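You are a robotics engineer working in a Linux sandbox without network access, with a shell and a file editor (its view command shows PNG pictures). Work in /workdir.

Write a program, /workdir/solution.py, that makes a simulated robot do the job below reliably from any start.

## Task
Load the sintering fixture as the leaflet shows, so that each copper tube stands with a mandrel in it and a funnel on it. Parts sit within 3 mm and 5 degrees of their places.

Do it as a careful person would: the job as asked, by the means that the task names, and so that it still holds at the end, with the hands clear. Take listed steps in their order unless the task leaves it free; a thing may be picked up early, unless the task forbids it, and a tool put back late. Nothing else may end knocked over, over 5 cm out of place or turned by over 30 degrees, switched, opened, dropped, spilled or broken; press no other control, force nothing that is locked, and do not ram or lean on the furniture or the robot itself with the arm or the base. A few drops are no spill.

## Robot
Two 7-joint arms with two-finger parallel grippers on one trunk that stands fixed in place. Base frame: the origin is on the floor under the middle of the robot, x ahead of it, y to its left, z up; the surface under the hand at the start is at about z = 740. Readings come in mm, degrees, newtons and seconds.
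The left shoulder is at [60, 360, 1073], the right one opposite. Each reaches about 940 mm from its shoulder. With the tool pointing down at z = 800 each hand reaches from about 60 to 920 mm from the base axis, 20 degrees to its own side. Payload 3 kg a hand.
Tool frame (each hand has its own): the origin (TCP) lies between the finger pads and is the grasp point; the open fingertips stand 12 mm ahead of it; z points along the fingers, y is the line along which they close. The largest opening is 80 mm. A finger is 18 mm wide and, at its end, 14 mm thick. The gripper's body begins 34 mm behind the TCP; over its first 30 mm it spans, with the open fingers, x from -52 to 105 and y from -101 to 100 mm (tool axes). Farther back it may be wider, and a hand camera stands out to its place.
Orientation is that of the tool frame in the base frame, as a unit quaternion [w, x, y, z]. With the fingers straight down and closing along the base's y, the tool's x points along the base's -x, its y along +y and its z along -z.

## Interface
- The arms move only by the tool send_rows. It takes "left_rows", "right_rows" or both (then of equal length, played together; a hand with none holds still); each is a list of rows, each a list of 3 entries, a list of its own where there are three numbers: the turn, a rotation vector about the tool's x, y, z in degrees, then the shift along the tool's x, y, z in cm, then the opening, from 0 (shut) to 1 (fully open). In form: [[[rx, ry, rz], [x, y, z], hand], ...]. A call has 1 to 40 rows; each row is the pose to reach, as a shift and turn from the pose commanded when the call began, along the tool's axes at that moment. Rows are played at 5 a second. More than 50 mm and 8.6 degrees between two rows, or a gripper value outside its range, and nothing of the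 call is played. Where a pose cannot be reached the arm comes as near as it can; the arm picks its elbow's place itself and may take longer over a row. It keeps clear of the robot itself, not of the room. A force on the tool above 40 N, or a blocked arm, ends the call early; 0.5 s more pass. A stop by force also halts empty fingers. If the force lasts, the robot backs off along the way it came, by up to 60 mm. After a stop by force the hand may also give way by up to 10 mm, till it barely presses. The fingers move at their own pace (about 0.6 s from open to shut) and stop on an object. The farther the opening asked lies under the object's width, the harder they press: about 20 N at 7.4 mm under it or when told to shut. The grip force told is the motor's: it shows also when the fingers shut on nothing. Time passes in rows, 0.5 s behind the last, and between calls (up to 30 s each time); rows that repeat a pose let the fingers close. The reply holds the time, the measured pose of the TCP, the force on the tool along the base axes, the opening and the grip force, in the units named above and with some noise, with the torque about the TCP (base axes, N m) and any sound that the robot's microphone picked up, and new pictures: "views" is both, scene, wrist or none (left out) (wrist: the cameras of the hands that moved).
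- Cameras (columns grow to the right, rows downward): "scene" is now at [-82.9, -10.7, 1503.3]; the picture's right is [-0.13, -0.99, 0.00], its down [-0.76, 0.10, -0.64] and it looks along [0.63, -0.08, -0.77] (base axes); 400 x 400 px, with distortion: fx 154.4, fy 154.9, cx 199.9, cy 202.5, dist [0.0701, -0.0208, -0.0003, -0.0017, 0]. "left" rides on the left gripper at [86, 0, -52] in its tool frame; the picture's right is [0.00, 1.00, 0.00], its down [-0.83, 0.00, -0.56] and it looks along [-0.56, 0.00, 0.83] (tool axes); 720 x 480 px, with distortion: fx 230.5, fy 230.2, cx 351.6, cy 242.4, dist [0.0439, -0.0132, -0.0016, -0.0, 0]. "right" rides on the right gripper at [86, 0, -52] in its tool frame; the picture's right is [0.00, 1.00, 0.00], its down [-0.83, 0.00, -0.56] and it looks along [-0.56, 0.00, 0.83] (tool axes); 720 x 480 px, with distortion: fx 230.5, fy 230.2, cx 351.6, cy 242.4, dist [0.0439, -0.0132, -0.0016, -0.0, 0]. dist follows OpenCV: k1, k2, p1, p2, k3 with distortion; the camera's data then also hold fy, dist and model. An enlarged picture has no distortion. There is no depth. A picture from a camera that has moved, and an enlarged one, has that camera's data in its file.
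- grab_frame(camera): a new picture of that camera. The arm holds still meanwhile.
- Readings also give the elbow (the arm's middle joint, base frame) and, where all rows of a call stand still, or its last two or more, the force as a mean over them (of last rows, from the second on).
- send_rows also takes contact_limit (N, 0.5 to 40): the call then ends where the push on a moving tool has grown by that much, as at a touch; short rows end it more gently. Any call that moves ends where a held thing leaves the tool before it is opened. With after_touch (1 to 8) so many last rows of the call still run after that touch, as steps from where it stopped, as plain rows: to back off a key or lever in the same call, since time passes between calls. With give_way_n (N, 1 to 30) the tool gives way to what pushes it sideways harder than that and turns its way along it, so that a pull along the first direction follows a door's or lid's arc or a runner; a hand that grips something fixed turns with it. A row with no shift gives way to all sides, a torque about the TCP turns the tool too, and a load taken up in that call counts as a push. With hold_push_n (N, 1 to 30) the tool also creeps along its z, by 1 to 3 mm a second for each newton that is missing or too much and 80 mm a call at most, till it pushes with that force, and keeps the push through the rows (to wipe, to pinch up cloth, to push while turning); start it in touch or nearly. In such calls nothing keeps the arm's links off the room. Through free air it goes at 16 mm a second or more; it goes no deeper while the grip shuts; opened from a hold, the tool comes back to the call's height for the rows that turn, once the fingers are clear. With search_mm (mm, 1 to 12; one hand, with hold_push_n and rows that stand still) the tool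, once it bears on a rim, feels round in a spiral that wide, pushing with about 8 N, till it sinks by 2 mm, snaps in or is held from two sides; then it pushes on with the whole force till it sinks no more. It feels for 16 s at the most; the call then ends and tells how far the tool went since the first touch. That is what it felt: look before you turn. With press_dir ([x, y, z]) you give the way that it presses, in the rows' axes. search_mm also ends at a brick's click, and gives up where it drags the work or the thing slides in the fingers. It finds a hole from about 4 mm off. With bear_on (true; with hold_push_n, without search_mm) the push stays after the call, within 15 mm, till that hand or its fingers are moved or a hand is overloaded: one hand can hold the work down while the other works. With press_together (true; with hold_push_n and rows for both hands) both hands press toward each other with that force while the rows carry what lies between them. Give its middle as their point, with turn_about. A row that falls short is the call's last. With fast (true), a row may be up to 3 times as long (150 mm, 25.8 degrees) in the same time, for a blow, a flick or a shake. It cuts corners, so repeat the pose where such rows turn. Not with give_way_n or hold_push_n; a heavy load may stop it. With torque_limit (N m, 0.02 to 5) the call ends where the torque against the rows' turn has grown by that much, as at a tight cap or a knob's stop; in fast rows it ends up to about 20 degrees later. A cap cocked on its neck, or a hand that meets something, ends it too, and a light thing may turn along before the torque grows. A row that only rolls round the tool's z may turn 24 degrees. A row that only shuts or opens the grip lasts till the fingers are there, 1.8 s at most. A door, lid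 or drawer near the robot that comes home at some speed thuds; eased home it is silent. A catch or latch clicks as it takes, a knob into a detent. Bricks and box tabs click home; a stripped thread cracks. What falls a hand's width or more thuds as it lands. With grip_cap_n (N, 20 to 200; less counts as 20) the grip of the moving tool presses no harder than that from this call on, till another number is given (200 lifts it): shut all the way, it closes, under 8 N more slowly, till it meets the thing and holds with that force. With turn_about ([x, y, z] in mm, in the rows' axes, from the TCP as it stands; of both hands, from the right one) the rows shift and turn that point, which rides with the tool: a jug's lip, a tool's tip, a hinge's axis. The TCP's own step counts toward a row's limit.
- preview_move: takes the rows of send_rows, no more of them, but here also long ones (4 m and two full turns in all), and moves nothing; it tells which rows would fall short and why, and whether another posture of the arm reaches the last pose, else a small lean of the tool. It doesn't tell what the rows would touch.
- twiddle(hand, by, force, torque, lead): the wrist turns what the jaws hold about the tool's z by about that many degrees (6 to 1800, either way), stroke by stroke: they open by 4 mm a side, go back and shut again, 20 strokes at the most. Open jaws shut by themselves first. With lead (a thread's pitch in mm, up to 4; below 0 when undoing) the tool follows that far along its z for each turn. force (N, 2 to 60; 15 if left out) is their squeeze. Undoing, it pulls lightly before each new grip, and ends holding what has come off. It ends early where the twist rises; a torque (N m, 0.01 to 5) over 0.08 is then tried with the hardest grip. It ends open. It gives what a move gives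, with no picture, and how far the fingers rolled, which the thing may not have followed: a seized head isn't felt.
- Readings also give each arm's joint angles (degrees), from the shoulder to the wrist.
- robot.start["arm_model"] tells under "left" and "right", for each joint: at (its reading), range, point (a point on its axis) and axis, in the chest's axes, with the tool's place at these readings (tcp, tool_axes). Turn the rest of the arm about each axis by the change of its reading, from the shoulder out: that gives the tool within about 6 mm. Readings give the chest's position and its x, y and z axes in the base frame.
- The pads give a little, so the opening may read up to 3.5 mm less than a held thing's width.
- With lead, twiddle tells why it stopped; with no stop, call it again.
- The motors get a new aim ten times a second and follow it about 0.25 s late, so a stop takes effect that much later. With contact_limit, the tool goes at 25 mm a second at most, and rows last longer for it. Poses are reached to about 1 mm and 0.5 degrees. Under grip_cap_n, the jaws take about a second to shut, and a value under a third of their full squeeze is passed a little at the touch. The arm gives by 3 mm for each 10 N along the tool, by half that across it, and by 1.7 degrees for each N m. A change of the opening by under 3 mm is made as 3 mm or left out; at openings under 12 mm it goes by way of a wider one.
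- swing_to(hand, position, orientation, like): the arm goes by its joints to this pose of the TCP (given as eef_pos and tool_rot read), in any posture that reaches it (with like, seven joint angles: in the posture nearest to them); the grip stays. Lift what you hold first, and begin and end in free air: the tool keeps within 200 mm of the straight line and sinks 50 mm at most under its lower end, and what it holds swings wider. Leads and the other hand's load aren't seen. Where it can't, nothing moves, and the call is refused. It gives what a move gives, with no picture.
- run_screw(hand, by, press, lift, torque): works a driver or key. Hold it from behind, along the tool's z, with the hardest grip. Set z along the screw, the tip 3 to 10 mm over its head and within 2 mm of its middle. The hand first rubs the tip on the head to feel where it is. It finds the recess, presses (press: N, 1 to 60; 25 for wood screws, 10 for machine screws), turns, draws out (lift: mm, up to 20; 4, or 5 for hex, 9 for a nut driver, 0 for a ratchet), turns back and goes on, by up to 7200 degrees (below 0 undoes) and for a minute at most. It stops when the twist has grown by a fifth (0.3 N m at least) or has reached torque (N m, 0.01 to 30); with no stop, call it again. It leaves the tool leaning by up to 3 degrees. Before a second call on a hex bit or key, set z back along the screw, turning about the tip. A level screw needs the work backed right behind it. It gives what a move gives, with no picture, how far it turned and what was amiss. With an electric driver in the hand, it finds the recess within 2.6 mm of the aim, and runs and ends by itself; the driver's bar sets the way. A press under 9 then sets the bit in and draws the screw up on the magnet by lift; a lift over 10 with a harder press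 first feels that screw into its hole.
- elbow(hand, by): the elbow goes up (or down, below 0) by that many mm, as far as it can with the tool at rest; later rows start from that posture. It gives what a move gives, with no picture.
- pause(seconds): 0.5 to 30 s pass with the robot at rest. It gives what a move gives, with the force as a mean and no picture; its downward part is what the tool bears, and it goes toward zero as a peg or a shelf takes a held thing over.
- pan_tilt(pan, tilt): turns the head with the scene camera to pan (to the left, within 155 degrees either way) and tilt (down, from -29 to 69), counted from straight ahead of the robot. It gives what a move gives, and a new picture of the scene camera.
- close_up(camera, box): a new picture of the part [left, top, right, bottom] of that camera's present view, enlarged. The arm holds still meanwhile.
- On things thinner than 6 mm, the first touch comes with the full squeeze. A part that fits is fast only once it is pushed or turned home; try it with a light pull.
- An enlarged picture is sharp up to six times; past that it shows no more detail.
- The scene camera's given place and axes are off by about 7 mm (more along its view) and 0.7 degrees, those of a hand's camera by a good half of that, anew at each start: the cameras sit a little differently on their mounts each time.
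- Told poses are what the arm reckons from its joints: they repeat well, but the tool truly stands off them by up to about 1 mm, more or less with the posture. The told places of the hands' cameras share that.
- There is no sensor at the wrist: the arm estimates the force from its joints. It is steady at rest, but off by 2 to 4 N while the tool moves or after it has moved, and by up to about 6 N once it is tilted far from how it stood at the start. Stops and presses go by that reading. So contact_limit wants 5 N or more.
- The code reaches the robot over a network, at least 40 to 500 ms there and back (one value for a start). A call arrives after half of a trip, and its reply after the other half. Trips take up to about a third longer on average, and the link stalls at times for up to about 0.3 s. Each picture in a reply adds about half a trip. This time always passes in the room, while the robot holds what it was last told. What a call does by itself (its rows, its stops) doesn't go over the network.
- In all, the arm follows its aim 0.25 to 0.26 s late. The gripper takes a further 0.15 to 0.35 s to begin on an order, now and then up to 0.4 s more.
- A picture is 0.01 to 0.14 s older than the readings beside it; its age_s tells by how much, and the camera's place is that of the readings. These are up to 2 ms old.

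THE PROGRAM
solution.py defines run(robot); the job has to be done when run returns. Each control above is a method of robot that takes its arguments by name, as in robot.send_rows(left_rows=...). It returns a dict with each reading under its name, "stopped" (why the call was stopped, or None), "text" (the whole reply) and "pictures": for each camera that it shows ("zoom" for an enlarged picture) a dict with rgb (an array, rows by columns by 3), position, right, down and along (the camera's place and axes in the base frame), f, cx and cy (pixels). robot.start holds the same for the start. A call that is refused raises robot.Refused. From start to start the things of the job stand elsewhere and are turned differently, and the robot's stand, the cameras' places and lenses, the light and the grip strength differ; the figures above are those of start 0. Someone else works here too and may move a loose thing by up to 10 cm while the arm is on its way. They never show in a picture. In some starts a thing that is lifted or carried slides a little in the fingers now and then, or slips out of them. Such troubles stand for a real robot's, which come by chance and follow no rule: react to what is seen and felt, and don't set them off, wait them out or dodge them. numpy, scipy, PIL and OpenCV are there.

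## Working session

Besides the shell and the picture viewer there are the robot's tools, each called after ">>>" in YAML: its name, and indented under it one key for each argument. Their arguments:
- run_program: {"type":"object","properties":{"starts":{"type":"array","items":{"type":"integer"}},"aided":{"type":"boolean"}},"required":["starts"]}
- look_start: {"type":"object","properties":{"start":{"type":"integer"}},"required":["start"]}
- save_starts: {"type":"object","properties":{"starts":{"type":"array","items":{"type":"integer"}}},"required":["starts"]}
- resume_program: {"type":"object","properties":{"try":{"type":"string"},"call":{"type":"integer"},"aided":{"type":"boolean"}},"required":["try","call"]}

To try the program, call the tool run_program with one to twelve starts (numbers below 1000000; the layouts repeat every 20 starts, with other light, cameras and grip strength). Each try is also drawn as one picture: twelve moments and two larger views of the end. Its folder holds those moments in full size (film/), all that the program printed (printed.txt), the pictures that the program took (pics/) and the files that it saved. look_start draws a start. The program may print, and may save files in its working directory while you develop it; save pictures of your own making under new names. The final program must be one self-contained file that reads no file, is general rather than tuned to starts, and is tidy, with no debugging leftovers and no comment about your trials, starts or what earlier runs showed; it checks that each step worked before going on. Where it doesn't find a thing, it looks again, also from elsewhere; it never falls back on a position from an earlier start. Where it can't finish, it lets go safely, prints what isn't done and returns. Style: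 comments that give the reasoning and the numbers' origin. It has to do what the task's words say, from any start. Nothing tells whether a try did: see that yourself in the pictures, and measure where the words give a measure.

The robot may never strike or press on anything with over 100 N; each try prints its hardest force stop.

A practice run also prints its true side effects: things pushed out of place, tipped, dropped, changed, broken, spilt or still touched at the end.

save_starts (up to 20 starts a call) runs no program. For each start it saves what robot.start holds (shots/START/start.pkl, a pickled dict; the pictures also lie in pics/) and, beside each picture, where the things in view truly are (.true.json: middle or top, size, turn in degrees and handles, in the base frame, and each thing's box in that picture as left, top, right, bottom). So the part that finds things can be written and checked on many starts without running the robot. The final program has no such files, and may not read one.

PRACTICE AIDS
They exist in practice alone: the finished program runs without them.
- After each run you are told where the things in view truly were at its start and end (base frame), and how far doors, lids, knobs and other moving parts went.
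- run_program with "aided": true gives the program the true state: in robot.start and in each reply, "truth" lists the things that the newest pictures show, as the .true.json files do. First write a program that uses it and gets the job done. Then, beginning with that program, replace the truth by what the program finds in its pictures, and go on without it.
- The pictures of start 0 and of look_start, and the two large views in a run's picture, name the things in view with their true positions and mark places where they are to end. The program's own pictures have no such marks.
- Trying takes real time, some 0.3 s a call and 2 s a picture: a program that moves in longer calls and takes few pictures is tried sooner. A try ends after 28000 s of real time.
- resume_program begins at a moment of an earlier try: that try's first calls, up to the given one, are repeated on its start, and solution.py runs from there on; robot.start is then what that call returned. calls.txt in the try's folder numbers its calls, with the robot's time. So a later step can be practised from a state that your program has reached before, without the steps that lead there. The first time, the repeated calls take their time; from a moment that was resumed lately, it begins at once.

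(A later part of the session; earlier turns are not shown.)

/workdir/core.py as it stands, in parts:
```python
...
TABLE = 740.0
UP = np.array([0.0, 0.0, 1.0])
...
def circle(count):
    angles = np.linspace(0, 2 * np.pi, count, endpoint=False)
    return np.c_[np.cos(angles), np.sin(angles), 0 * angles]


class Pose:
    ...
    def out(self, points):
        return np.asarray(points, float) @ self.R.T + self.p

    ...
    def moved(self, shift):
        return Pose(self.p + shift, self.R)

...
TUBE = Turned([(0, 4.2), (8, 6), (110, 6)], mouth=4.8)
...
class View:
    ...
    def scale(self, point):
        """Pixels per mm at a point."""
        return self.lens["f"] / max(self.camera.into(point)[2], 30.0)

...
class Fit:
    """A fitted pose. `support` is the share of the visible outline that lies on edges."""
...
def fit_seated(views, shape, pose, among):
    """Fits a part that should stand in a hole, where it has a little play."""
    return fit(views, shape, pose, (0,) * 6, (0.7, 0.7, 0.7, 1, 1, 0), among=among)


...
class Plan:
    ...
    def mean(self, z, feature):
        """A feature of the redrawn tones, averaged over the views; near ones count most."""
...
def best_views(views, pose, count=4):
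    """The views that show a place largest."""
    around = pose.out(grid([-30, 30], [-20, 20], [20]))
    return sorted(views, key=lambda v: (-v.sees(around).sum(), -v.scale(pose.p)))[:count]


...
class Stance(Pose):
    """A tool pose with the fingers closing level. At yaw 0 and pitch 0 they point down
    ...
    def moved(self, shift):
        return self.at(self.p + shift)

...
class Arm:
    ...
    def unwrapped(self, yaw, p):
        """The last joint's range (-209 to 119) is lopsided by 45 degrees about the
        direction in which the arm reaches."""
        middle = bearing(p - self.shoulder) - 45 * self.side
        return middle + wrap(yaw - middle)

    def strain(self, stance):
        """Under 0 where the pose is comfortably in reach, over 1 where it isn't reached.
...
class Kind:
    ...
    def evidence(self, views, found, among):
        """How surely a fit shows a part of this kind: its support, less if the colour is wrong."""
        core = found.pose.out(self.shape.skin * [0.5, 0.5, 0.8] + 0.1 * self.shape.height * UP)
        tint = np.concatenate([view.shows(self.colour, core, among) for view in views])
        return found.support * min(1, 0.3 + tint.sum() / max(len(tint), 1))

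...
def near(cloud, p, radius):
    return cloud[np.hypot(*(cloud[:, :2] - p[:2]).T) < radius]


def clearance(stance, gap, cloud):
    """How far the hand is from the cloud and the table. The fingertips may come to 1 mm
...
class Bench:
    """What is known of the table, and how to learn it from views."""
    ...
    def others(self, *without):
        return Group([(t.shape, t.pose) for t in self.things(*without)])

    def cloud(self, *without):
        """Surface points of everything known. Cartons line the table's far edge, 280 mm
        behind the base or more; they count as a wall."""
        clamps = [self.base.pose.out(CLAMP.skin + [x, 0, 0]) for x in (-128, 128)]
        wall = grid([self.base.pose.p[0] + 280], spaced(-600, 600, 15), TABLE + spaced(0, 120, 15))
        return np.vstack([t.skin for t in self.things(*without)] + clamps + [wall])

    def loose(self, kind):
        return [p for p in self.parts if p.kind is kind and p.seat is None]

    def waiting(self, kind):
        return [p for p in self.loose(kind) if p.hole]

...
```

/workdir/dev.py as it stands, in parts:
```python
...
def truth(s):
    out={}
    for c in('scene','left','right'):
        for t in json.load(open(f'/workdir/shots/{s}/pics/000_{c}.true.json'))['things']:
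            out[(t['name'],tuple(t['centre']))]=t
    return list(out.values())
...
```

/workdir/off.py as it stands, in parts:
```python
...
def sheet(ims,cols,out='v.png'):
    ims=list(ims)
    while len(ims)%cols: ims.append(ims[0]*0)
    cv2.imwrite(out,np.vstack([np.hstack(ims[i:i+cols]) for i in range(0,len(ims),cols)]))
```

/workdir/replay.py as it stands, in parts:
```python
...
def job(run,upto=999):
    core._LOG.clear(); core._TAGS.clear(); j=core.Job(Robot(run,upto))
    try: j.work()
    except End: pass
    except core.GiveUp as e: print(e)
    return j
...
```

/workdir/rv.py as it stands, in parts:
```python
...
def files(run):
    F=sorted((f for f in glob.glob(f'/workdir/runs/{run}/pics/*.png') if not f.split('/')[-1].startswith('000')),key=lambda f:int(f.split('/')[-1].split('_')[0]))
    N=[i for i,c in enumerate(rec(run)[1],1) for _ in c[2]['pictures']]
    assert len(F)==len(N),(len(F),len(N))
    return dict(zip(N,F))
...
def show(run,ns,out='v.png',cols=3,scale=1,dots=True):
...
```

```bash
cd /workdir; cat src/z_dev.py rv.py replay.py t13.py t8.py off.py; ls runs | head -80; df -h /workdir | tail -1
```

```text
import pickle, os, traceback  #DEV
_LOG, _TAGS, _N = [], [], [0, 0.0]  #DEV
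def log(*a, tag=None):  #DEV
    def f(x):  #DEV
        if isinstance(x, np.ndarray): return "[" + " ".join(f"{v:.1f}" for v in x) + "]"  #DEV
        return f"{x:.2f}" if isinstance(x, (float, np.floating)) else str(x)  #DEV
    _LOG.append(f"{_N[0]:3d} {_N[1]:5.0f} " + " ".join(f(x) for x in a))  #DEV
    if tag: _TAGS.append(dict(line=_LOG[-1], n=tag[0].lens.get("n"), arm=tag[0].arm.name, gap=tag[0].gap, mount=(tag[0].arm.mount.p, tag[0].arm.mount.R), bias=tag[0].arm.bias, tone=tag[0].arm.table_tone, pose=(tag[1].pose.p, tag[1].pose.R), uv=np.vstack([t.uv for t in tag[1].traces])))  #DEV
class _Rec:  #DEV
    def __init__(s, r): s.r, s.start, s.Refused, s.calls = r, r.start, r.Refused, []  #DEV
    def __getattr__(s, name):  #DEV
        def call(**k):  #DEV
            rep = getattr(s.r, name)(**k); _N[0] += 1; _N[1] = rep.get("clock", _N[1])  #DEV
            for p in (rep.get("pictures") or {}).values(): p["n"] = _N[0]  #DEV
            s.calls.append((name, k, {**rep, "pictures": {c: {a: b for a, b in p.items() if a != "rgb"} for c, p in (rep.get("pictures") or {}).items()}}))  #DEV
            return rep  #DEV
        return call  #DEV
_run = run  #DEV
def run(robot):  #DEV
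    rec = _Rec(robot)  #DEV
    try: _run(rec)  #DEV
    except Exception: print(traceback.format_exc()[-900:])  #DEV
    open("log.txt", "w").write("\n".join(_LOG) + "\n"); pickle.dump((rec.start, rec.calls, _TAGS), open("rec.pkl", "wb"))  #DEV
import sys,pickle,glob,cv2,numpy as np
import functools
@functools.lru_cache(None)
def rec(run): return pickle.load(open(f'/workdir/runs/{run}/rec.pkl','rb'))
import functools
@functools.lru_cache(None)
def files(run):
    F=sorted((f for f in glob.glob(f'/workdir/runs/{run}/pics/*.png') if not f.split('/')[-1].startswith('000')),key=lambda f:int(f.split('/')[-1].split('_')[0]))
    N=[i for i,c in enumerate(rec(run)[1],1) for _ in c[2]['pictures']]
    assert len(F)==len(N),(len(F),len(N))
    return dict(zip(N,F))
def pic(run,n): return cv2.imread(files(run)[n])
def show(run,ns,out='v.png',cols=3,scale=1,dots=True):
    T=rec(run)[2]; ims=[]
    for n in ns:
        im=cv2.resize(pic(run,n)[:480,:720],None,fx=scale,fy=scale,interpolation=cv2.INTER_CUBIC); im=cv2.copyMakeBorder(im,0,int(480*scale)-im.shape[0],0,int(720*scale)-im.shape[1],0)
        for k,t in enumerate([t for t in T if t['n']==n]):
            if dots:
                for u in t['uv']: cv2.circle(im,tuple(np.rint(((u+.5)*scale-.5)*16).astype(int).tolist()),12,[(0,0,255),(0,255,0),(255,0,255)][k%3],-1,cv2.LINE_AA,4)
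            cv2.putText(im,t['line'][:80],(3,14+14*k),0,.42,(0,255,255))
        ims.append(im)
    while len(ims)%cols: ims.append(ims[0]*0)
    cv2.imwrite(out,np.vstack([np.hstack(ims[i:i+cols]) for i in range(0,len(ims),cols)]))
def calls(run,a,b):
    for i,(name,k,r) in enumerate(rec(run)[1],1):
        if a<=i<=b and name=='send_rows':
            h='left' if 'left_rows' in k else 'right'
            print(i,h,len(k[h+'_rows']),np.round(k[h+'_rows'][-1][1],1),k.get('contact_limit'),r[h+'_eef_pos'],r[h+'_wrist_force'],r[h+'_finger_gap'],r[h+'_joint angles'],(r['stopped'] or '')[:160])
if __name__=='__main__':
    if sys.argv[2]=='c': calls(sys.argv[1],int(sys.argv[3]),int(sys.argv[4]))
    else: show(sys.argv[1],[int(a) for a in sys.argv[2:]],cols=2 if len(sys.argv)<=6 else 3)
"""Replays a recording against the current code, as long as the calls agree in kind."""
import rv,sys,time,core,numpy as np
class End(Exception): pass
class Robot:
    Refused=KeyError
    def __init__(s,run,upto): s.run=run; s.start,s.calls,_=rv.rec(run); s.i=0; s.upto=upto
    def __getattr__(s,name):
        def call(**k):
            if s.i>=min(s.upto,len(s.calls)) or s.calls[s.i][0]!=name: raise End
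            r=s.calls[s.i][2]; s.i+=1; core._N[0]=s.i
            return {**r,'pictures':{c:{**p,'n':s.i,'rgb':rv.pic(s.run,s.i)[:,:,::-1].copy()} for c,p in r['pictures'].items()}}
        return call
def job(run,upto=999):
    core._LOG.clear(); core._TAGS.clear(); j=core.Job(Robot(run,upto))
    try: j.work()
    except End: pass
    except core.GiveUp as e: print(e)
    return j
if __name__=='__main__':
    import resource
    for run in sys.argv[2:]:
        t=time.time(); job(run,int(sys.argv[1])); print(run,round(time.time()-t),'s',resource.getrusage(0).ru_maxrss//1024,'MB'); print('\n'.join(core._LOG))
import replay,pickle
from core import *
np.set_printoptions(precision=1,suppress=True)
j=replay.job('011_start3',40)
p=j.loose(BARS)[0]; cloud=j.cloud(p)
for arm in j.arms:
  for pitch in(0,12,-12):
    for w in grips(arm,p,pitch):
        if w.cost<1.6 and abs(w.stance.p[1]-1)<5: print(arm.name,pitch,w.stance.p,round(w.stance.heading),round(w.opening),round(arm.strain(w.stance),2),{n:round(clearance(w.stance,w.opening,c),1) for n,c in(('leaf',j.leaflet.skin),('base',j.base.skin),('all',cloud))})
from ds import *
BASES={0:(610,-50),1:(710,50),2:(660,-150),3:(660,-50),4:(660,0),5:(710,-100),6:(660,-50),7:(710,50),8:(610,-100),9:(710,-50),10:(560,50),11:(660,0),12:(710,0),13:(710,-50),14:(610,-50),15:(760,-50),16:(660,50),17:(710,0),18:(710,-50),19:(710,0)}
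class R: pass
NM={'ceramic post':POSTS,'guide bar':BARS,'swaged tube':TUBES,'steel mandrel':MANDRELS,'powder funnel':FUNNELS}
for s in range(20):
    r=R(); r.start=dev.start(s); arms=[Arm(r,h) for h in('left','right')]
    base=upright([*BASES[s],740],90); things=[Thing(BASE,base)]+[Thing(CLAMP,base@Pose((x,0,0))) for x in(-128,128)]; parts=[]
    for t in dev.truth(s):
        p=upright([*t['centre'][:2],t['foot_top_z'][0]],t['yaw'])
        if t['name'] in NM: q=Part(NM[t['name']]); q.pose=p; parts.append(q)
        elif 'stand' in t['name']: things.append(Thing(SHORT_STAND if 'post' in t['name'] else LONG_STAND,p))
        else: things.append(Thing(LEAFLET,p@Pose((0,-96,0))))
    t0=time.time(); out=[]
    for k in KIT:
        for x in k.xs:
            goal=base@Pose((x,0,k.rest)); opts=[]
            for q in parts:
                if q.kind is k and q.seat is None:
                    cloud=np.vstack([t.pose.out(t.shape.skin) for t in things+parts if t is not q])
                    opts.append((*best_way(arms,q,goal,cloud),q,cloud))
            if not opts: continue
            c,arm,st,q,cloud=min(opts,key=lambda o:o[0])
            if arm: pl=best_placing(arm,q,st.inverse()@q.pose,goal,cloud,st.heading)[1]; out.append(f'{k.name[0]}{arm.name[0].upper()}{c:.1f}({st.heading:.0f},{pl.heading:.0f}'+(f',p{st.pitch:.0f})' if st.pitch else ')'))
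            else: out.append(f'{k.name[0]}**NONE{q.pose.p[:2]}')
            q.pose=goal; q.seat=x
    print(s,*out,round(time.time()-t0))
"""Offline views from recorded runs."""
import rv,glob,os,cv2,numpy as np
from core import *
np.set_printoptions(precision=2,suppress=True,linewidth=200)
class A: pass
def view(run,tag):
    a=A(); a.name=tag['arm']; a.gap=tag['gap']; a.mount=Pose(*tag['mount']); a.bias=tag['bias']; a.table_tone=tag['tone']
    p=dict(list(rv.rec(run)[1][tag['n']-1][2]['pictures'].values())[0]); p['rgb']=rv.pic(run,tag['n'])[:,:,::-1].copy()
    return View(p,a)
def tags(run):
    """Tags with the kind being handled and an episode number."""
    lines=open(f'/workdir/runs/{run}/log.txt').read().split('\n'); kind={}; k=None; e=0
    for l in lines:
        if ' pick ' in l: k=[x for x in KIT if ' pick '+x.name in l][0]; e+=1
        kind[l]=(k,e)
    return [dict(t,kind=kind[t['line']][0],ep=kind[t['line']][1],what=t['line'][10:].split()[0],P=Pose(*t['pose'])) for t in rv.rec(run)[2]]
def runs(pat): return sorted(os.path.basename(os.path.dirname(f)) for f in glob.glob(f'/workdir/runs/{pat}/rec.pkl'))
def draw(v,items,scale=1,crop=None,r=.75):
    im=cv2.resize(v.lens['rgb'][:,:,::-1],None,fx=scale,fy=scale,interpolation=cv2.INTER_CUBIC)
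    for k,(shape,pose) in enumerate(items):
        for u in Trace(v,shape,pose,-1e9).uv: cv2.circle(im,tuple(np.rint(((u+.5)*scale-.5)*16).astype(int).tolist()),int(16*r),[(0,0,255),(0,255,0),(255,0,255)][k%3],-1,cv2.LINE_AA,4)
    if crop is not None:
        c,h=crop; im=cv2.getRectSubPix(im,(2*h,2*h),tuple(((c+.5)*scale-.5).tolist()))
    return im
def sheet(ims,cols,out='v.png'):
    ims=list(ims)
    while len(ims)%cols: ims.append(ims[0]*0)
    cv2.imwrite(out,np.vstack([np.hstack(ims[i:i+cols]) for i in range(0,len(ims),cols)]))
002_start0
003_start0
004_start0
005_start0
006_start0
007_start0
008_start1
008_start10
008_start12
008_start13
008_start14
008_start2
008_start3
008_start6
008_start7
008_start9
009_start0
010_start0
011_start0
011_start1
011_start12
011_start15
011_start2
011_start3
011_start4
011_start5
011_start6
011_start7
011_start8
011_start9
/dev/vda        252G  2.5G   79G   3% /
```

```bash
cd /workdir; ls shots/3 shots/3/pics; python - <<'E'
import dev
for t in dev.truth(3): print(t['name'],t.get('centre'),t.get('yaw'),t.get('size'))
E
python t13.py 2>&1 | tail -40; cat dev.py
```

```text
shots/3:
pics
start.pkl

shots/3/pics:
000_left.json
000_left.png
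000_left.true.json
000_right.json
000_right.png
000_right.true.json
000_scene.json
000_scene.png
000_scene.true.json
ceramic post [505.0, 152.0, 792.0] -99.0 [18.0, 18.0, 81.0]
ceramic post [498.0, 109.0, 792.0] -99.0 [18.0, 18.0, 81.0]
guide bar [757.0, 1.0, 746.0] 90.0 [220.0, 36.0, 12.0]
swaged tube [722.0, 271.0, 801.0] -120.0 [12.0, 12.0, 110.0]
swaged tube [700.0, 233.0, 801.0] -120.0 [12.0, 12.0, 110.0]
swaged tube [678.0, 195.0, 801.0] -120.0 [12.0, 12.0, 110.0]
steel mandrel [568.0, -207.0, 813.0] -97.0 [7.0, 7.0, 135.0]
steel mandrel [563.0, -251.0, 813.0] -97.0 [7.0, 7.0, 135.0]
steel mandrel [558.0, -295.0, 813.0] -97.0 [7.0, 7.0, 135.0]
powder funnel [608.0, 53.0, 765.0] 38.0 [34.0, 34.0, 50.0]
powder funnel [560.0, -49.0, 765.0] -138.0 [34.0, 34.0, 50.0]
powder funnel [618.0, -404.0, 765.0] -4.0 [34.0, 34.0, 50.0]
post stand [502.0, 131.0, 755.0] -99.0 [88.0, 56.0, 30.0]
tube stand [700.0, 233.0, 755.0] -120.0 [132.0, 56.0, 30.0]
mandrel stand [563.0, -251.0, 755.0] -97.0 [132.0, 56.0, 30.0]
left -12 [758.3   1.2 754.8] 90 50 1.37 {'leaf': 0.0, 'base': 11.7, 'all': 0.0}
left -12 [758.3   1.2 754.8] -90 50 1.46 {'leaf': 0.0, 'base': 11.4, 'all': 0.0}
left -12 [768.3   1.2 754.8] 90 66 1.36 {'leaf': 0.0, 'base': 13.3, 'all': 0.0}
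left -12 [768.3   1.2 754.8] -90 66 1.65 {'leaf': 0.0, 'base': 13.0, 'all': 0.0}
left -12 [748.3   1.2 754.8] 90 66 1.38 {'leaf': 1.0, 'base': 0.0, 'all': 0.0}
left -12 [748.3   1.2 754.8] -90 66 1.27 {'leaf': 1.9, 'base': 0.0, 'all': 0.0}
left -12 [776.3   1.1 754.8] 90 80 1.35 {'leaf': 0.0, 'base': 14.5, 'all': 0.0}
left -12 [776.3   1.1 754.8] -90 80 1.81 {'leaf': 0.0, 'base': 14.3, 'all': 0.0}
left -12 [740.3   1.3 754.8] 90 80 1.39 {'leaf': 5.8, 'base': 0.0, 'all': 0.0}
left -12 [740.3   1.3 754.8] -90 80 1.12 {'leaf': 8.6, 'base': 0.0, 'all': 0.0}
right 0 [758.3   1.2 753.2] 90 50 1.05 {'leaf': 0.0, 'base': 11.9, 'all': 0.0}
right 0 [758.3   1.2 753.2] -90 50 1.39 {'leaf': 0.0, 'base': 11.9, 'all': 0.0}
right 0 [768.3   1.2 753.2] 90 66 1.24 {'leaf': 0.0, 'base': 13.4, 'all': 0.0}
right 0 [768.3   1.2 753.2] -90 66 1.38 {'leaf': 0.0, 'base': 13.4, 'all': 0.0}
right 0 [748.3   1.2 753.2] 90 66 0.86 {'leaf': 2.7, 'base': 0.0, 'all': 0.0}
right 0 [748.3   1.2 753.2] -90 66 1.41 {'leaf': 2.7, 'base': 0.0, 'all': 0.0}
right 0 [776.3   1.1 753.2] 90 80 1.4 {'leaf': 0.0, 'base': 14.6, 'all': 0.0}
right 0 [776.3   1.1 753.2] -90 80 1.4 {'leaf': 0.0, 'base': 14.6, 'all': 0.0}
right 0 [740.3   1.3 753.2] 90 80 0.7 {'leaf': 7.4, 'base': 0.0, 'all': 0.0}
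right 0 [740.3   1.3 753.2] -90 80 1.42 {'leaf': 7.4, 'base': 0.0, 'all': 0.0}
right 12 [758.3   1.2 754.8] 90 50 0.68 {'leaf': 0.0, 'base': 11.4, 'all': 0.0}
right 12 [758.3   1.2 754.8] -90 50 1.5 {'leaf': 0.0, 'base': 11.7, 'all': 0.0}
right 12 [768.3   1.2 754.8] 90 66 0.88 {'leaf': 0.0, 'base': 13.0, 'all': 0.0}
right 12 [768.3   1.2 754.8] -90 66 1.69 {'leaf': 0.0, 'base': 13.3, 'all': 0.0}
right 12 [748.3   1.2 754.8] 90 66 0.48 {'leaf': 1.9, 'base': 0.0, 'all': 0.0}
right 12 [748.3   1.2 754.8] -90 66 1.41 {'leaf': 1.0, 'base': 0.0, 'all': 0.0}
right 12 [776.3   1.1 754.8] 90 80 1.04 {'leaf': 0.0, 'base': 14.3, 'all': 0.0}
right 12 [776.3   1.1 754.8] -90 80 1.84 {'leaf': 0.0, 'base': 14.5, 'all': 0.0}
right 12 [740.3   1.3 754.8] 90 80 0.32 {'leaf': 8.6, 'base': 0.0, 'all': 0.0}
right 12 [740.3   1.3 754.8] -90 80 1.42 {'leaf': 5.8, 'base': 0.0, 'all': 0.0}
right -12 [758.3   1.2 754.8] 90 50 1.5 {'leaf': 0.0, 'base': 11.7, 'all': 0.0}
right -12 [758.3   1.2 754.8] -90 50 1.39 {'leaf': 0.0, 'base': 11.4, 'all': 0.0}
right -12 [768.3   1.2 754.8] 90 66 1.69 {'leaf': 0.0, 'base': 13.3, 'all': 0.0}
right -12 [768.3   1.2 754.8] -90 66 1.38 {'leaf': 0.0, 'base': 13.0, 'all': 0.0}
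right -12 [748.3   1.2 754.8] 90 66 1.31 {'leaf': 1.0, 'base': 0.0, 'all': 0.0}
right -12 [748.3   1.2 754.8] -90 66 1.41 {'leaf': 1.9, 'base': 0.0, 'all': 0.0}
right -12 [776.3   1.1 754.8] 90 80 1.84 {'leaf': 0.0, 'base': 14.5, 'all': 0.0}
right -12 [776.3   1.1 754.8] -90 80 1.37 {'leaf': 0.0, 'base': 14.3, 'all': 0.0}
right -12 [740.3   1.3 754.8] 90 80 1.16 {'leaf': 5.8, 'base': 0.0, 'all': 0.0}
right -12 [740.3   1.3 754.8] -90 80 1.42 {'leaf': 8.6, 'base': 0.0, 'all': 0.0}
import json,pickle,cv2,numpy as np,glob,os
def start(s): return pickle.load(open(f'/workdir/shots/{s}/start.pkl','rb'))
def truth(s):
    out={}
    for c in('scene','left','right'):
        for t in json.load(open(f'/workdir/shots/{s}/pics/000_{c}.true.json'))['things']:
            out[(t['name'],tuple(t['centre']))]=t
    return list(out.values())
def load(path):
    path=path.replace('.png','').replace('.json','')
    p=json.load(open(path+'.json'))
    for k in('position','right','down','along','dist'):
        if k in p: p[k]=np.array(p[k],float)
    p['rgb']=cv2.imread(path+'.png')[:,:,::-1].copy()
    return p
def proj(p,P):
    d=np.asarray(P,float)-p['position']; z=d@p['along']; x=d@p['right']/z; y=d@p['down']/z
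    if 'dist' in p:
        k1,k2,p1,p2,k3=p['dist']; r2=x*x+y*y; g=1+k1*r2+k2*r2*r2
        x,y=x*g+2*p1*x*y+p2*(r2+2*x*x),y*g+p1*(r2+2*y*y)+2*p2*x*y
        x=np.where((r2<3.6)&(z>0),x,1e3)
    return np.stack([p['f']*x+p['cx'],p.get('fy',p['f'])*y+p['cy']],-1)
def ortho(p,z,x0,x1,y0,y1,res):
    X,Y=np.meshgrid(np.arange(x1,x0,-res),np.arange(y1,y0,-res),indexing='ij')
    uv=proj(p,np.stack([X,Y,np.full_like(X,z)],-1)).astype(np.float32)
    return cv2.remap(p['rgb'],uv[...,0],uv[...,1],cv2.INTER_LINEAR)
```

```bash
cd /workdir; ls runs/011_start3 runs/011_start3/pics | head -60; cat runs/011_start3/log.txt | tail -30
```

```text
runs/011_start3:
calls.txt
film
film.png
log.txt
pics
printed.txt
rec.pkl
solution.py

runs/011_start3/pics:
000_left.json
000_left.png
000_right.json
000_right.png
000_scene.json
000_scene.png
003_left.json
003_left.png
004_right.json
004_right.png
008_zoom.json
008_zoom.png
010_zoom.json
010_zoom.png
013_zoom.json
013_zoom.png
014_left.json
014_left.png
016_zoom.json
016_zoom.png
019_zoom.json
019_zoom.png
020_left.json
020_left.png
022_zoom.json
022_zoom.png
023_left.json
023_left.png
026_left.json
026_left.png
030_zoom.json
030_zoom.png
032_zoom.json
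032_zoom.png
035_zoom.json
035_zoom.png
036_right.json
036_right.png
038_zoom.json
038_zoom.png
041_zoom.json
041_zoom.png
042_right.json
042_right.png
045_zoom.json
045_zoom.png
046_right.json
046_right.png
048_right.json
  4     3 base [667.7 -53.2 740.0] 0.73 [1.42, 1.42, 1.13, 1.13, 1.02]
 40    58 cal left [1.0 -4.6 -3.4] [-0.2 -0.9 -0.0] [661.1 -49.9 740.0] 89.90
 40    58 cal right [3.0 0.0 1.3] [0.2 0.9 -0.2] [661.1 -49.9 740.0] 89.90
 40    58 leaflet [811.0 185.5 740.0] -85.68 0.36
 40    58 find tube 0.90 [701.4 233.6 739.4]
 40    58 find mandrel 1.05 [563.3 -251.5 739.6]
 40    58 find post 0.96 [502.6 131.6 740.0]
 40    58 find guide bar 1.20 [758.3 1.2 739.4]
 40    58 find funnel 0.83 [620.0 -406.2 739.8]
 40    58 find funnel 0.76 [561.0 -48.6 740.2]
 40    58 find funnel 0.00 None
 54   110 find funnel 0.00 None
 68   132 find funnel 0.00 None
 82   154 find funnel 0.00 None
 96   176 find funnel 0.00 None
110   198 find funnel 0.00 None
124   221 find funnel 0.00 None
138   242 find funnel 0.00 None
138   242 early guide bar inf inf [370.0 -80.0 740.0]
```

```bash
cd /workdir; python - <<'E'
import rv
print(sorted(rv.files('011_start3'))[:40])
rv.show('011_start3',[3,4,14,20,23,36,42,46,48],cols=3,scale=.75)
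E
python replay.py 40 011_start3 | tail -45
```

```text
[3, 4, 7, 9, 11, 12, 14, 16, 17, 19, 20, 22, 25, 27, 29, 30, 32, 34, 35, 37, 38, 40, 43, 45, 47, 50, 52, 54, 57, 59, 61, 64, 66, 68, 71, 73, 75, 78, 80, 82]
011_start3 36 s 288 MB
  4     0 base [667.7 -53.2 740.0] 0.73 [1.42, 1.42, 1.13, 1.13, 1.02]
 40     0 cal left [1.0 -4.6 -3.4] [-0.2 -0.9 -0.0] [661.1 -49.9 740.0] 89.90
 40     0 cal right [3.0 0.0 1.3] [0.2 0.9 -0.2] [661.1 -49.9 740.0] 89.90
 40     0 leaflet [822.4 74.5 740.0] -87.00 0.63
 40     0   stand? tube [563.4 -251.3 739.8] 0.71 [6.9 6.5 5.8]
 40     0   stand? tube [701.0 232.9 739.7] 0.70 [39.7 40.4 39.4]
 40     0   stand? tube [685.7 207.1 739.7] 0.48 [11.8 28.7 30.6]
 40     0   stand? tube [565.8 -230.8 740.1] 0.51 [8.9 6.9 5.5]
 40     0   stand? tube [502.1 124.9 740.1] 0.44 [6.6 5.6 4.0]
 40     0   stand? tube [499.6 109.7 740.0] 0.41 [3.7 5.6 3.1]
 40     0 stand tube 1.10 [701.0 232.9 739.7] 3
 40     0   stand? mandrel [563.4 -251.3 739.8] 0.71 [65.4 58.9 59.1]
 40     0   stand? mandrel [701.0 233.0 739.7] 0.75 [13.7 14.2 14.4]
 40     0   stand? mandrel [685.7 207.2 739.7] 0.51 [18.7 20.7 17.4]
 40     0   stand? mandrel [565.8 -230.8 740.1] 0.51 [38.6 27.1 21.5]
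 40     0   stand? mandrel [502.1 124.9 740.1] 0.44 [17.0 10.8 14.2]
 40     0   stand? mandrel [499.6 109.7 740.0] 0.41 [15.8 19.2 15.6]
 40     0 stand mandrel 1.32 [563.4 -251.3 739.8] 3
 40     0   stand? post [502.9 131.3 739.7] 0.67 [57.3 51.6]
 40     0   stand? post [566.1 -228.9 740.1] 0.65 [21.8 20.3]
 40     0   stand? post [560.5 -273.7 739.8] 0.59 [20.9 17.3]
 40     0   stand? post [689.8 214.0 739.7] 0.66 [28.4 29.9]
 40     0   stand? post [674.7 188.0 739.8] 0.50 [14.9 24.3]
 40     0   stand? post [568.4 -208.9 740.0] 0.43 [17.1 17.5]
 40     0 stand post 1.21 [502.9 131.3 739.7] 2
 40     0   loose? guide bar [758.3 1.2 745.4] 0.00 89.73 0.80 0.80
 40     0   loose? guide bar [758.3 23.5 745.5] 0.00 89.69 0.53 0.53
 40     0   loose? guide bar [757.9 -46.7 745.6] 0.00 89.68 0.54 0.54
 40     0   loose? guide bar [917.4 -552.9 746.0] 0.00 89.64 0.27 0.27
 40     0 found guide bar [758.3 1.2 745.4] 0.00 0.80
 40     0   loose? funnel [609.7 53.3 765.2] 0.00 None 0.60 0.60
 40     0   loose? funnel [561.1 -48.9 765.2] 0.00 None 0.45 0.45
 40     0   loose? funnel [619.3 -406.7 764.9] 0.00 None 0.45 0.45
 40     0 found funnel [609.7 53.3 765.2] 0.00 0.60
 40     0 found funnel [561.1 -48.9 765.2] 0.00 0.45
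 40     0 found funnel [619.3 -406.7 764.9] 0.00 0.45
 40     0 shift guide bar inf inf [370.0 -80.0 740.0]
 40     0 pick post right 0.19 [499.3 109.6 808.7] 45.00 0.00 32.00Traceback (most recent call last):
  File "<stdin>", line 3, in <module>
  File "/workdir/rv.py", line 16, in show
    im=cv2.resize(pic(run,n)[:480,:720],None,fx=scale,fy=scale,interpolation=cv2.INTER_CUBIC); im=cv2.copyMakeBorder(im,0,int(480*scale)-im.shape[0],0,int(720*scale)-im.shape[1],0)
                  ~~~^^^^^^^
  File "/workdir/rv.py", line 12, in pic
    def pic(run,n): return cv2.imread(files(run)[n])
                                      ~~~~~~~~~~^^^
KeyError: 23
```

View /workdir/v.png

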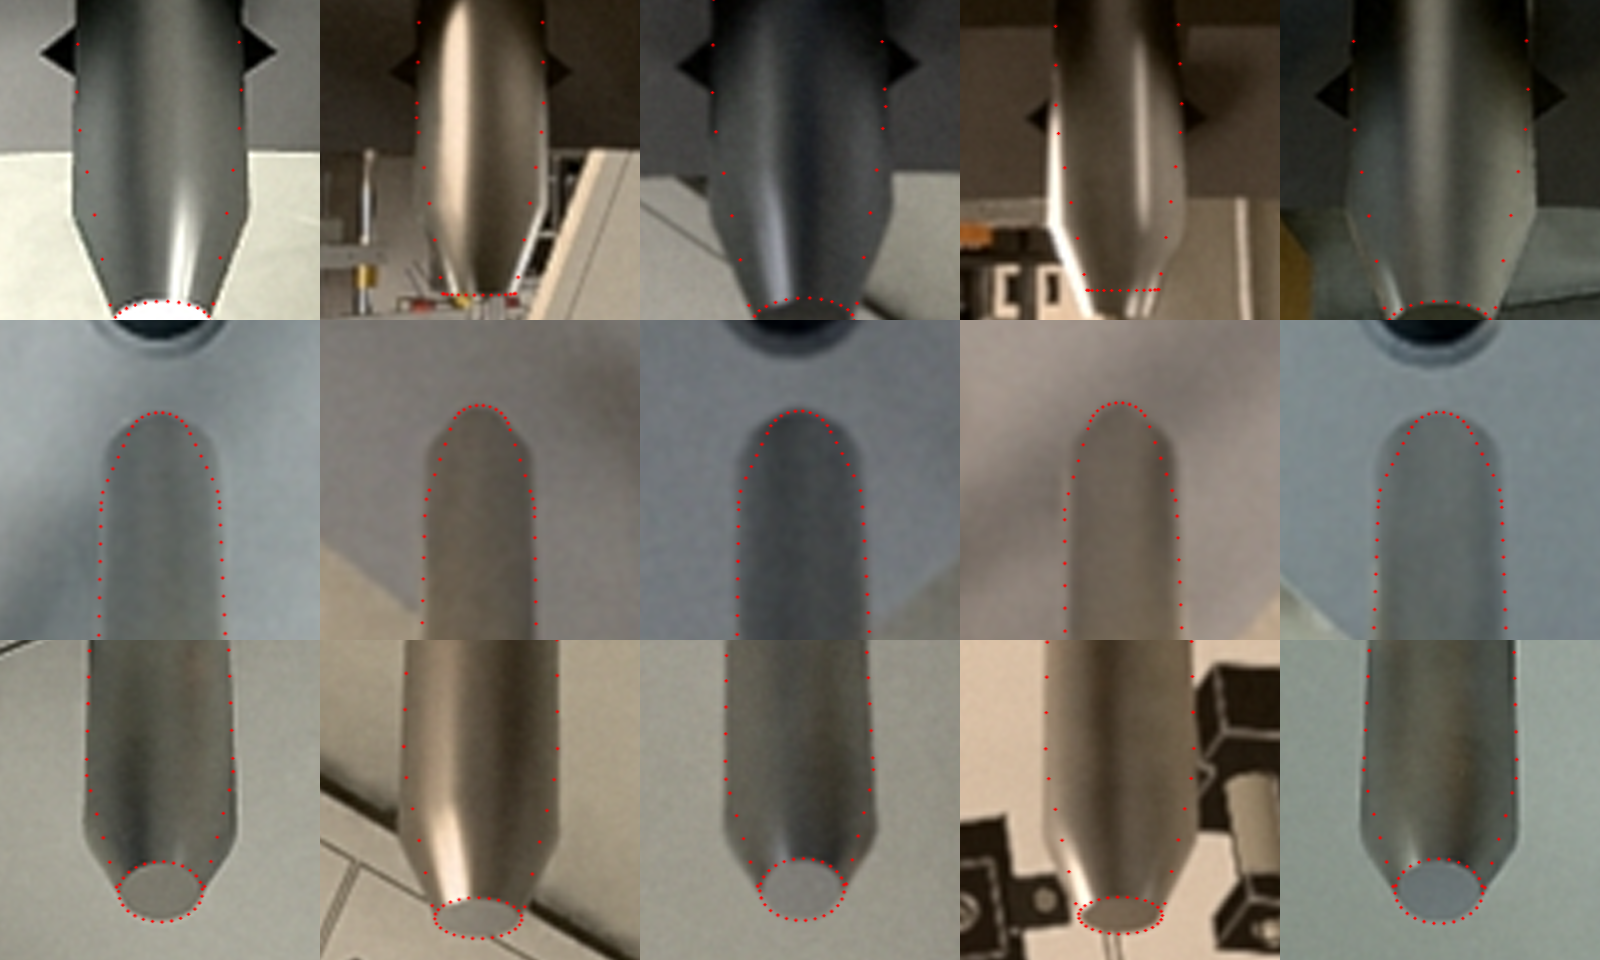

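```bash
cd /workdir; python - <<'E'
import rv
rv.show('011_start3',[3,4,12,17,20,22,30,35,38],cols=3,scale=.75)
E
```

```text
(no output)
```

View /workdir/v.png

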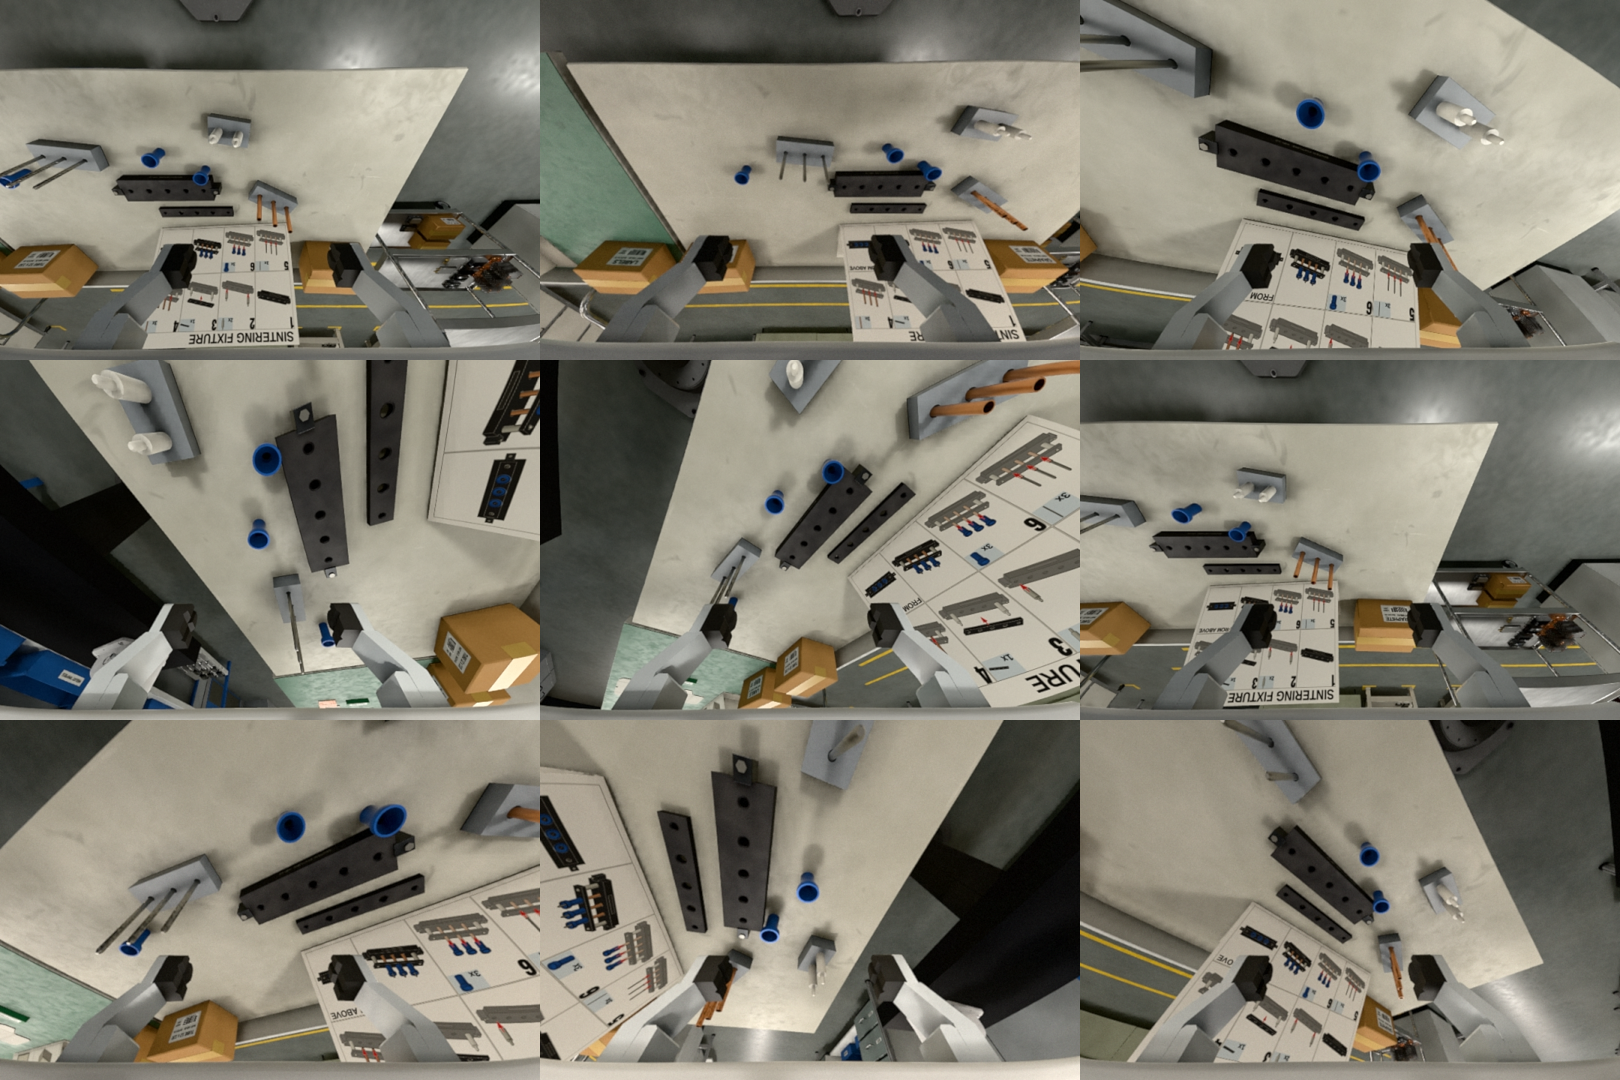

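```bash
cd /workdir; cat > t13.py <<'E'
import replay,pickle
from core import *
np.set_printoptions(precision=1,suppress=True)
j=replay.job('011_start3',40)
p=j.loose(BARS)[0]; cloud=j.cloud(p)
res=[]
for arm in j.arms:
  for pitch in(0,6,12):
   for heading in (90,-90):
    for along in (0,-18,18,-32,32):
     for aside in (-6,-8,-10,-12,-14,6,8,10,12,14):
      for play in (3,5):
       for up in (0,2,4):
        lowest = TABLE + 1.2 + 12 * np.cos(np.radians(pitch)) + 9 * abs(np.sin(np.radians(pitch)))
        pt=p.pose.out([along,aside,0]); pt[2]=lowest+up
        s=Stance(pt,arm.unwrapped(p.pose.yaw+heading-90,pt),pitch); op=36+2*abs(aside)+2*play
        st=max(arm.strain(s),arm.strain(s.moved(75*UP)))
        if st<.9: res.append((round(clearance(s,op,near(cloud,pt,300)),1),arm.name,pitch,round(s.heading),along,aside,play,up,round(st,2),round(clearance(s,op,j.leaflet.skin),1),round(clearance(s,op,j.base.skin),1)))
res.sort(reverse=True)
for up in (0,2,4):
  for r in [r for r in res if r[7]==up][:6]: print(r)
E
python t13.py
```

```text
(2.5, 'right', 6, 90, -32, 8, 5, 0, np.float64(0.39), 2.5, 3.0)
(2.5, 'right', 6, 90, -32, 8, 3, 0, np.float64(0.39), 2.5, 5.0)
(2.5, 'right', 0, 90, -32, 8, 5, 0, np.float64(0.58), 2.5, 3.0)
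(2.5, 'right', 0, 90, -32, 8, 3, 0, np.float64(0.58), 2.5, 5.0)
(1.9, 'right', 6, 90, -18, 8, 5, 0, np.float64(0.52), 1.9, 3.1)
(1.9, 'right', 6, 90, -18, 8, 3, 0, np.float64(0.52), 1.9, 5.1)
(2.8, 'right', 12, 90, -32, 8, 5, 2, np.float64(0.23), 2.8, 3.0)
(2.8, 'right', 12, 90, -32, 8, 3, 2, np.float64(0.23), 2.8, 5.0)
(2.7, 'right', 12, 90, -18, 8, 5, 2, np.float64(0.35), 2.7, 3.0)
(2.7, 'right', 12, 90, -18, 8, 3, 2, np.float64(0.35), 2.7, 5.0)
(2.6, 'right', 6, 90, -32, 8, 5, 2, np.float64(0.39), 2.6, 3.0)
(2.6, 'right', 6, 90, -32, 8, 3, 2, np.float64(0.39), 2.6, 5.0)
(4.0, 'right', 12, 90, -32, 8, 3, 4, np.float64(0.22), 4.0, 5.0)
(3.5, 'right', 6, 90, -32, 8, 3, 4, np.float64(0.38), 3.5, 5.1)
(3.2, 'right', 12, 90, -18, 8, 3, 4, np.float64(0.34), 3.2, 5.1)
(3.1, 'right', 12, 90, -18, 8, 5, 4, np.float64(0.34), 3.2, 3.1)
(3.1, 'right', 6, 90, -32, 8, 5, 4, np.float64(0.38), 3.5, 3.1)
(3.0, 'right', 12, 90, -32, 8, 5, 4, np.float64(0.22), 4.0, 3.0)
```

```bash
cd /workdir; cat > t14.py <<'E'
import replay,core,off,cv2
from core import *
V=[]
_f=Bench.find
def find(s,views,fallen): V[:]=views; _f(s,views,fallen)
Bench.find=find
j=replay.job('011_start3',40)
ims=[]
for p in j.waiting(TUBES)[:2]:
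    vs=best_views(V,p.pose); among=j.others(p)
    f=fit_seated(vs,TUBE,p.pose,among)
    print(f.support,TUBES.evidence(vs,f,among),f.pose.p-p.pose.p,f.pose.tilt,[round(Fit(f.pose,[t]).support,2) for t in f.traces],[round(v.scale(p.pose.p),2) for v in vs])
    for v,t in zip(vs,f.traces):
        im=cv2.resize(v.lens['rgb'][:,:,::-1],None,fx=3,fy=3,interpolation=cv2.INTER_CUBIC)
        for u in t.uv: cv2.circle(im,tuple(np.rint(((u+.5)*3-.5)*16).astype(int).tolist()),12,(0,255,0),-1,cv2.LINE_AA,4)
        ims.append(cv2.getRectSubPix(im,(400,400),tuple((t.uv.mean(0)*3).tolist())))
off.sheet(ims,4)
E
python t14.py
```

```text
0.34739881400137645 0.34739881400137645 [ 0.26  0.22 -1.28] 1.0741953837155507 [0.43, 0.0, 0.26, 0.31] [np.float64(0.84), np.float64(0.64), np.float64(0.48), np.float64(0.48)]
0.3896183135642331 0.3896183135642331 [-0.1  -0.12 -0.1 ] 0.7524372069734268 [0.45, 0.18, 0.47, 0.43] [np.float64(0.87), np.float64(0.47), np.float64(0.46), np.float64(0.46)]
```

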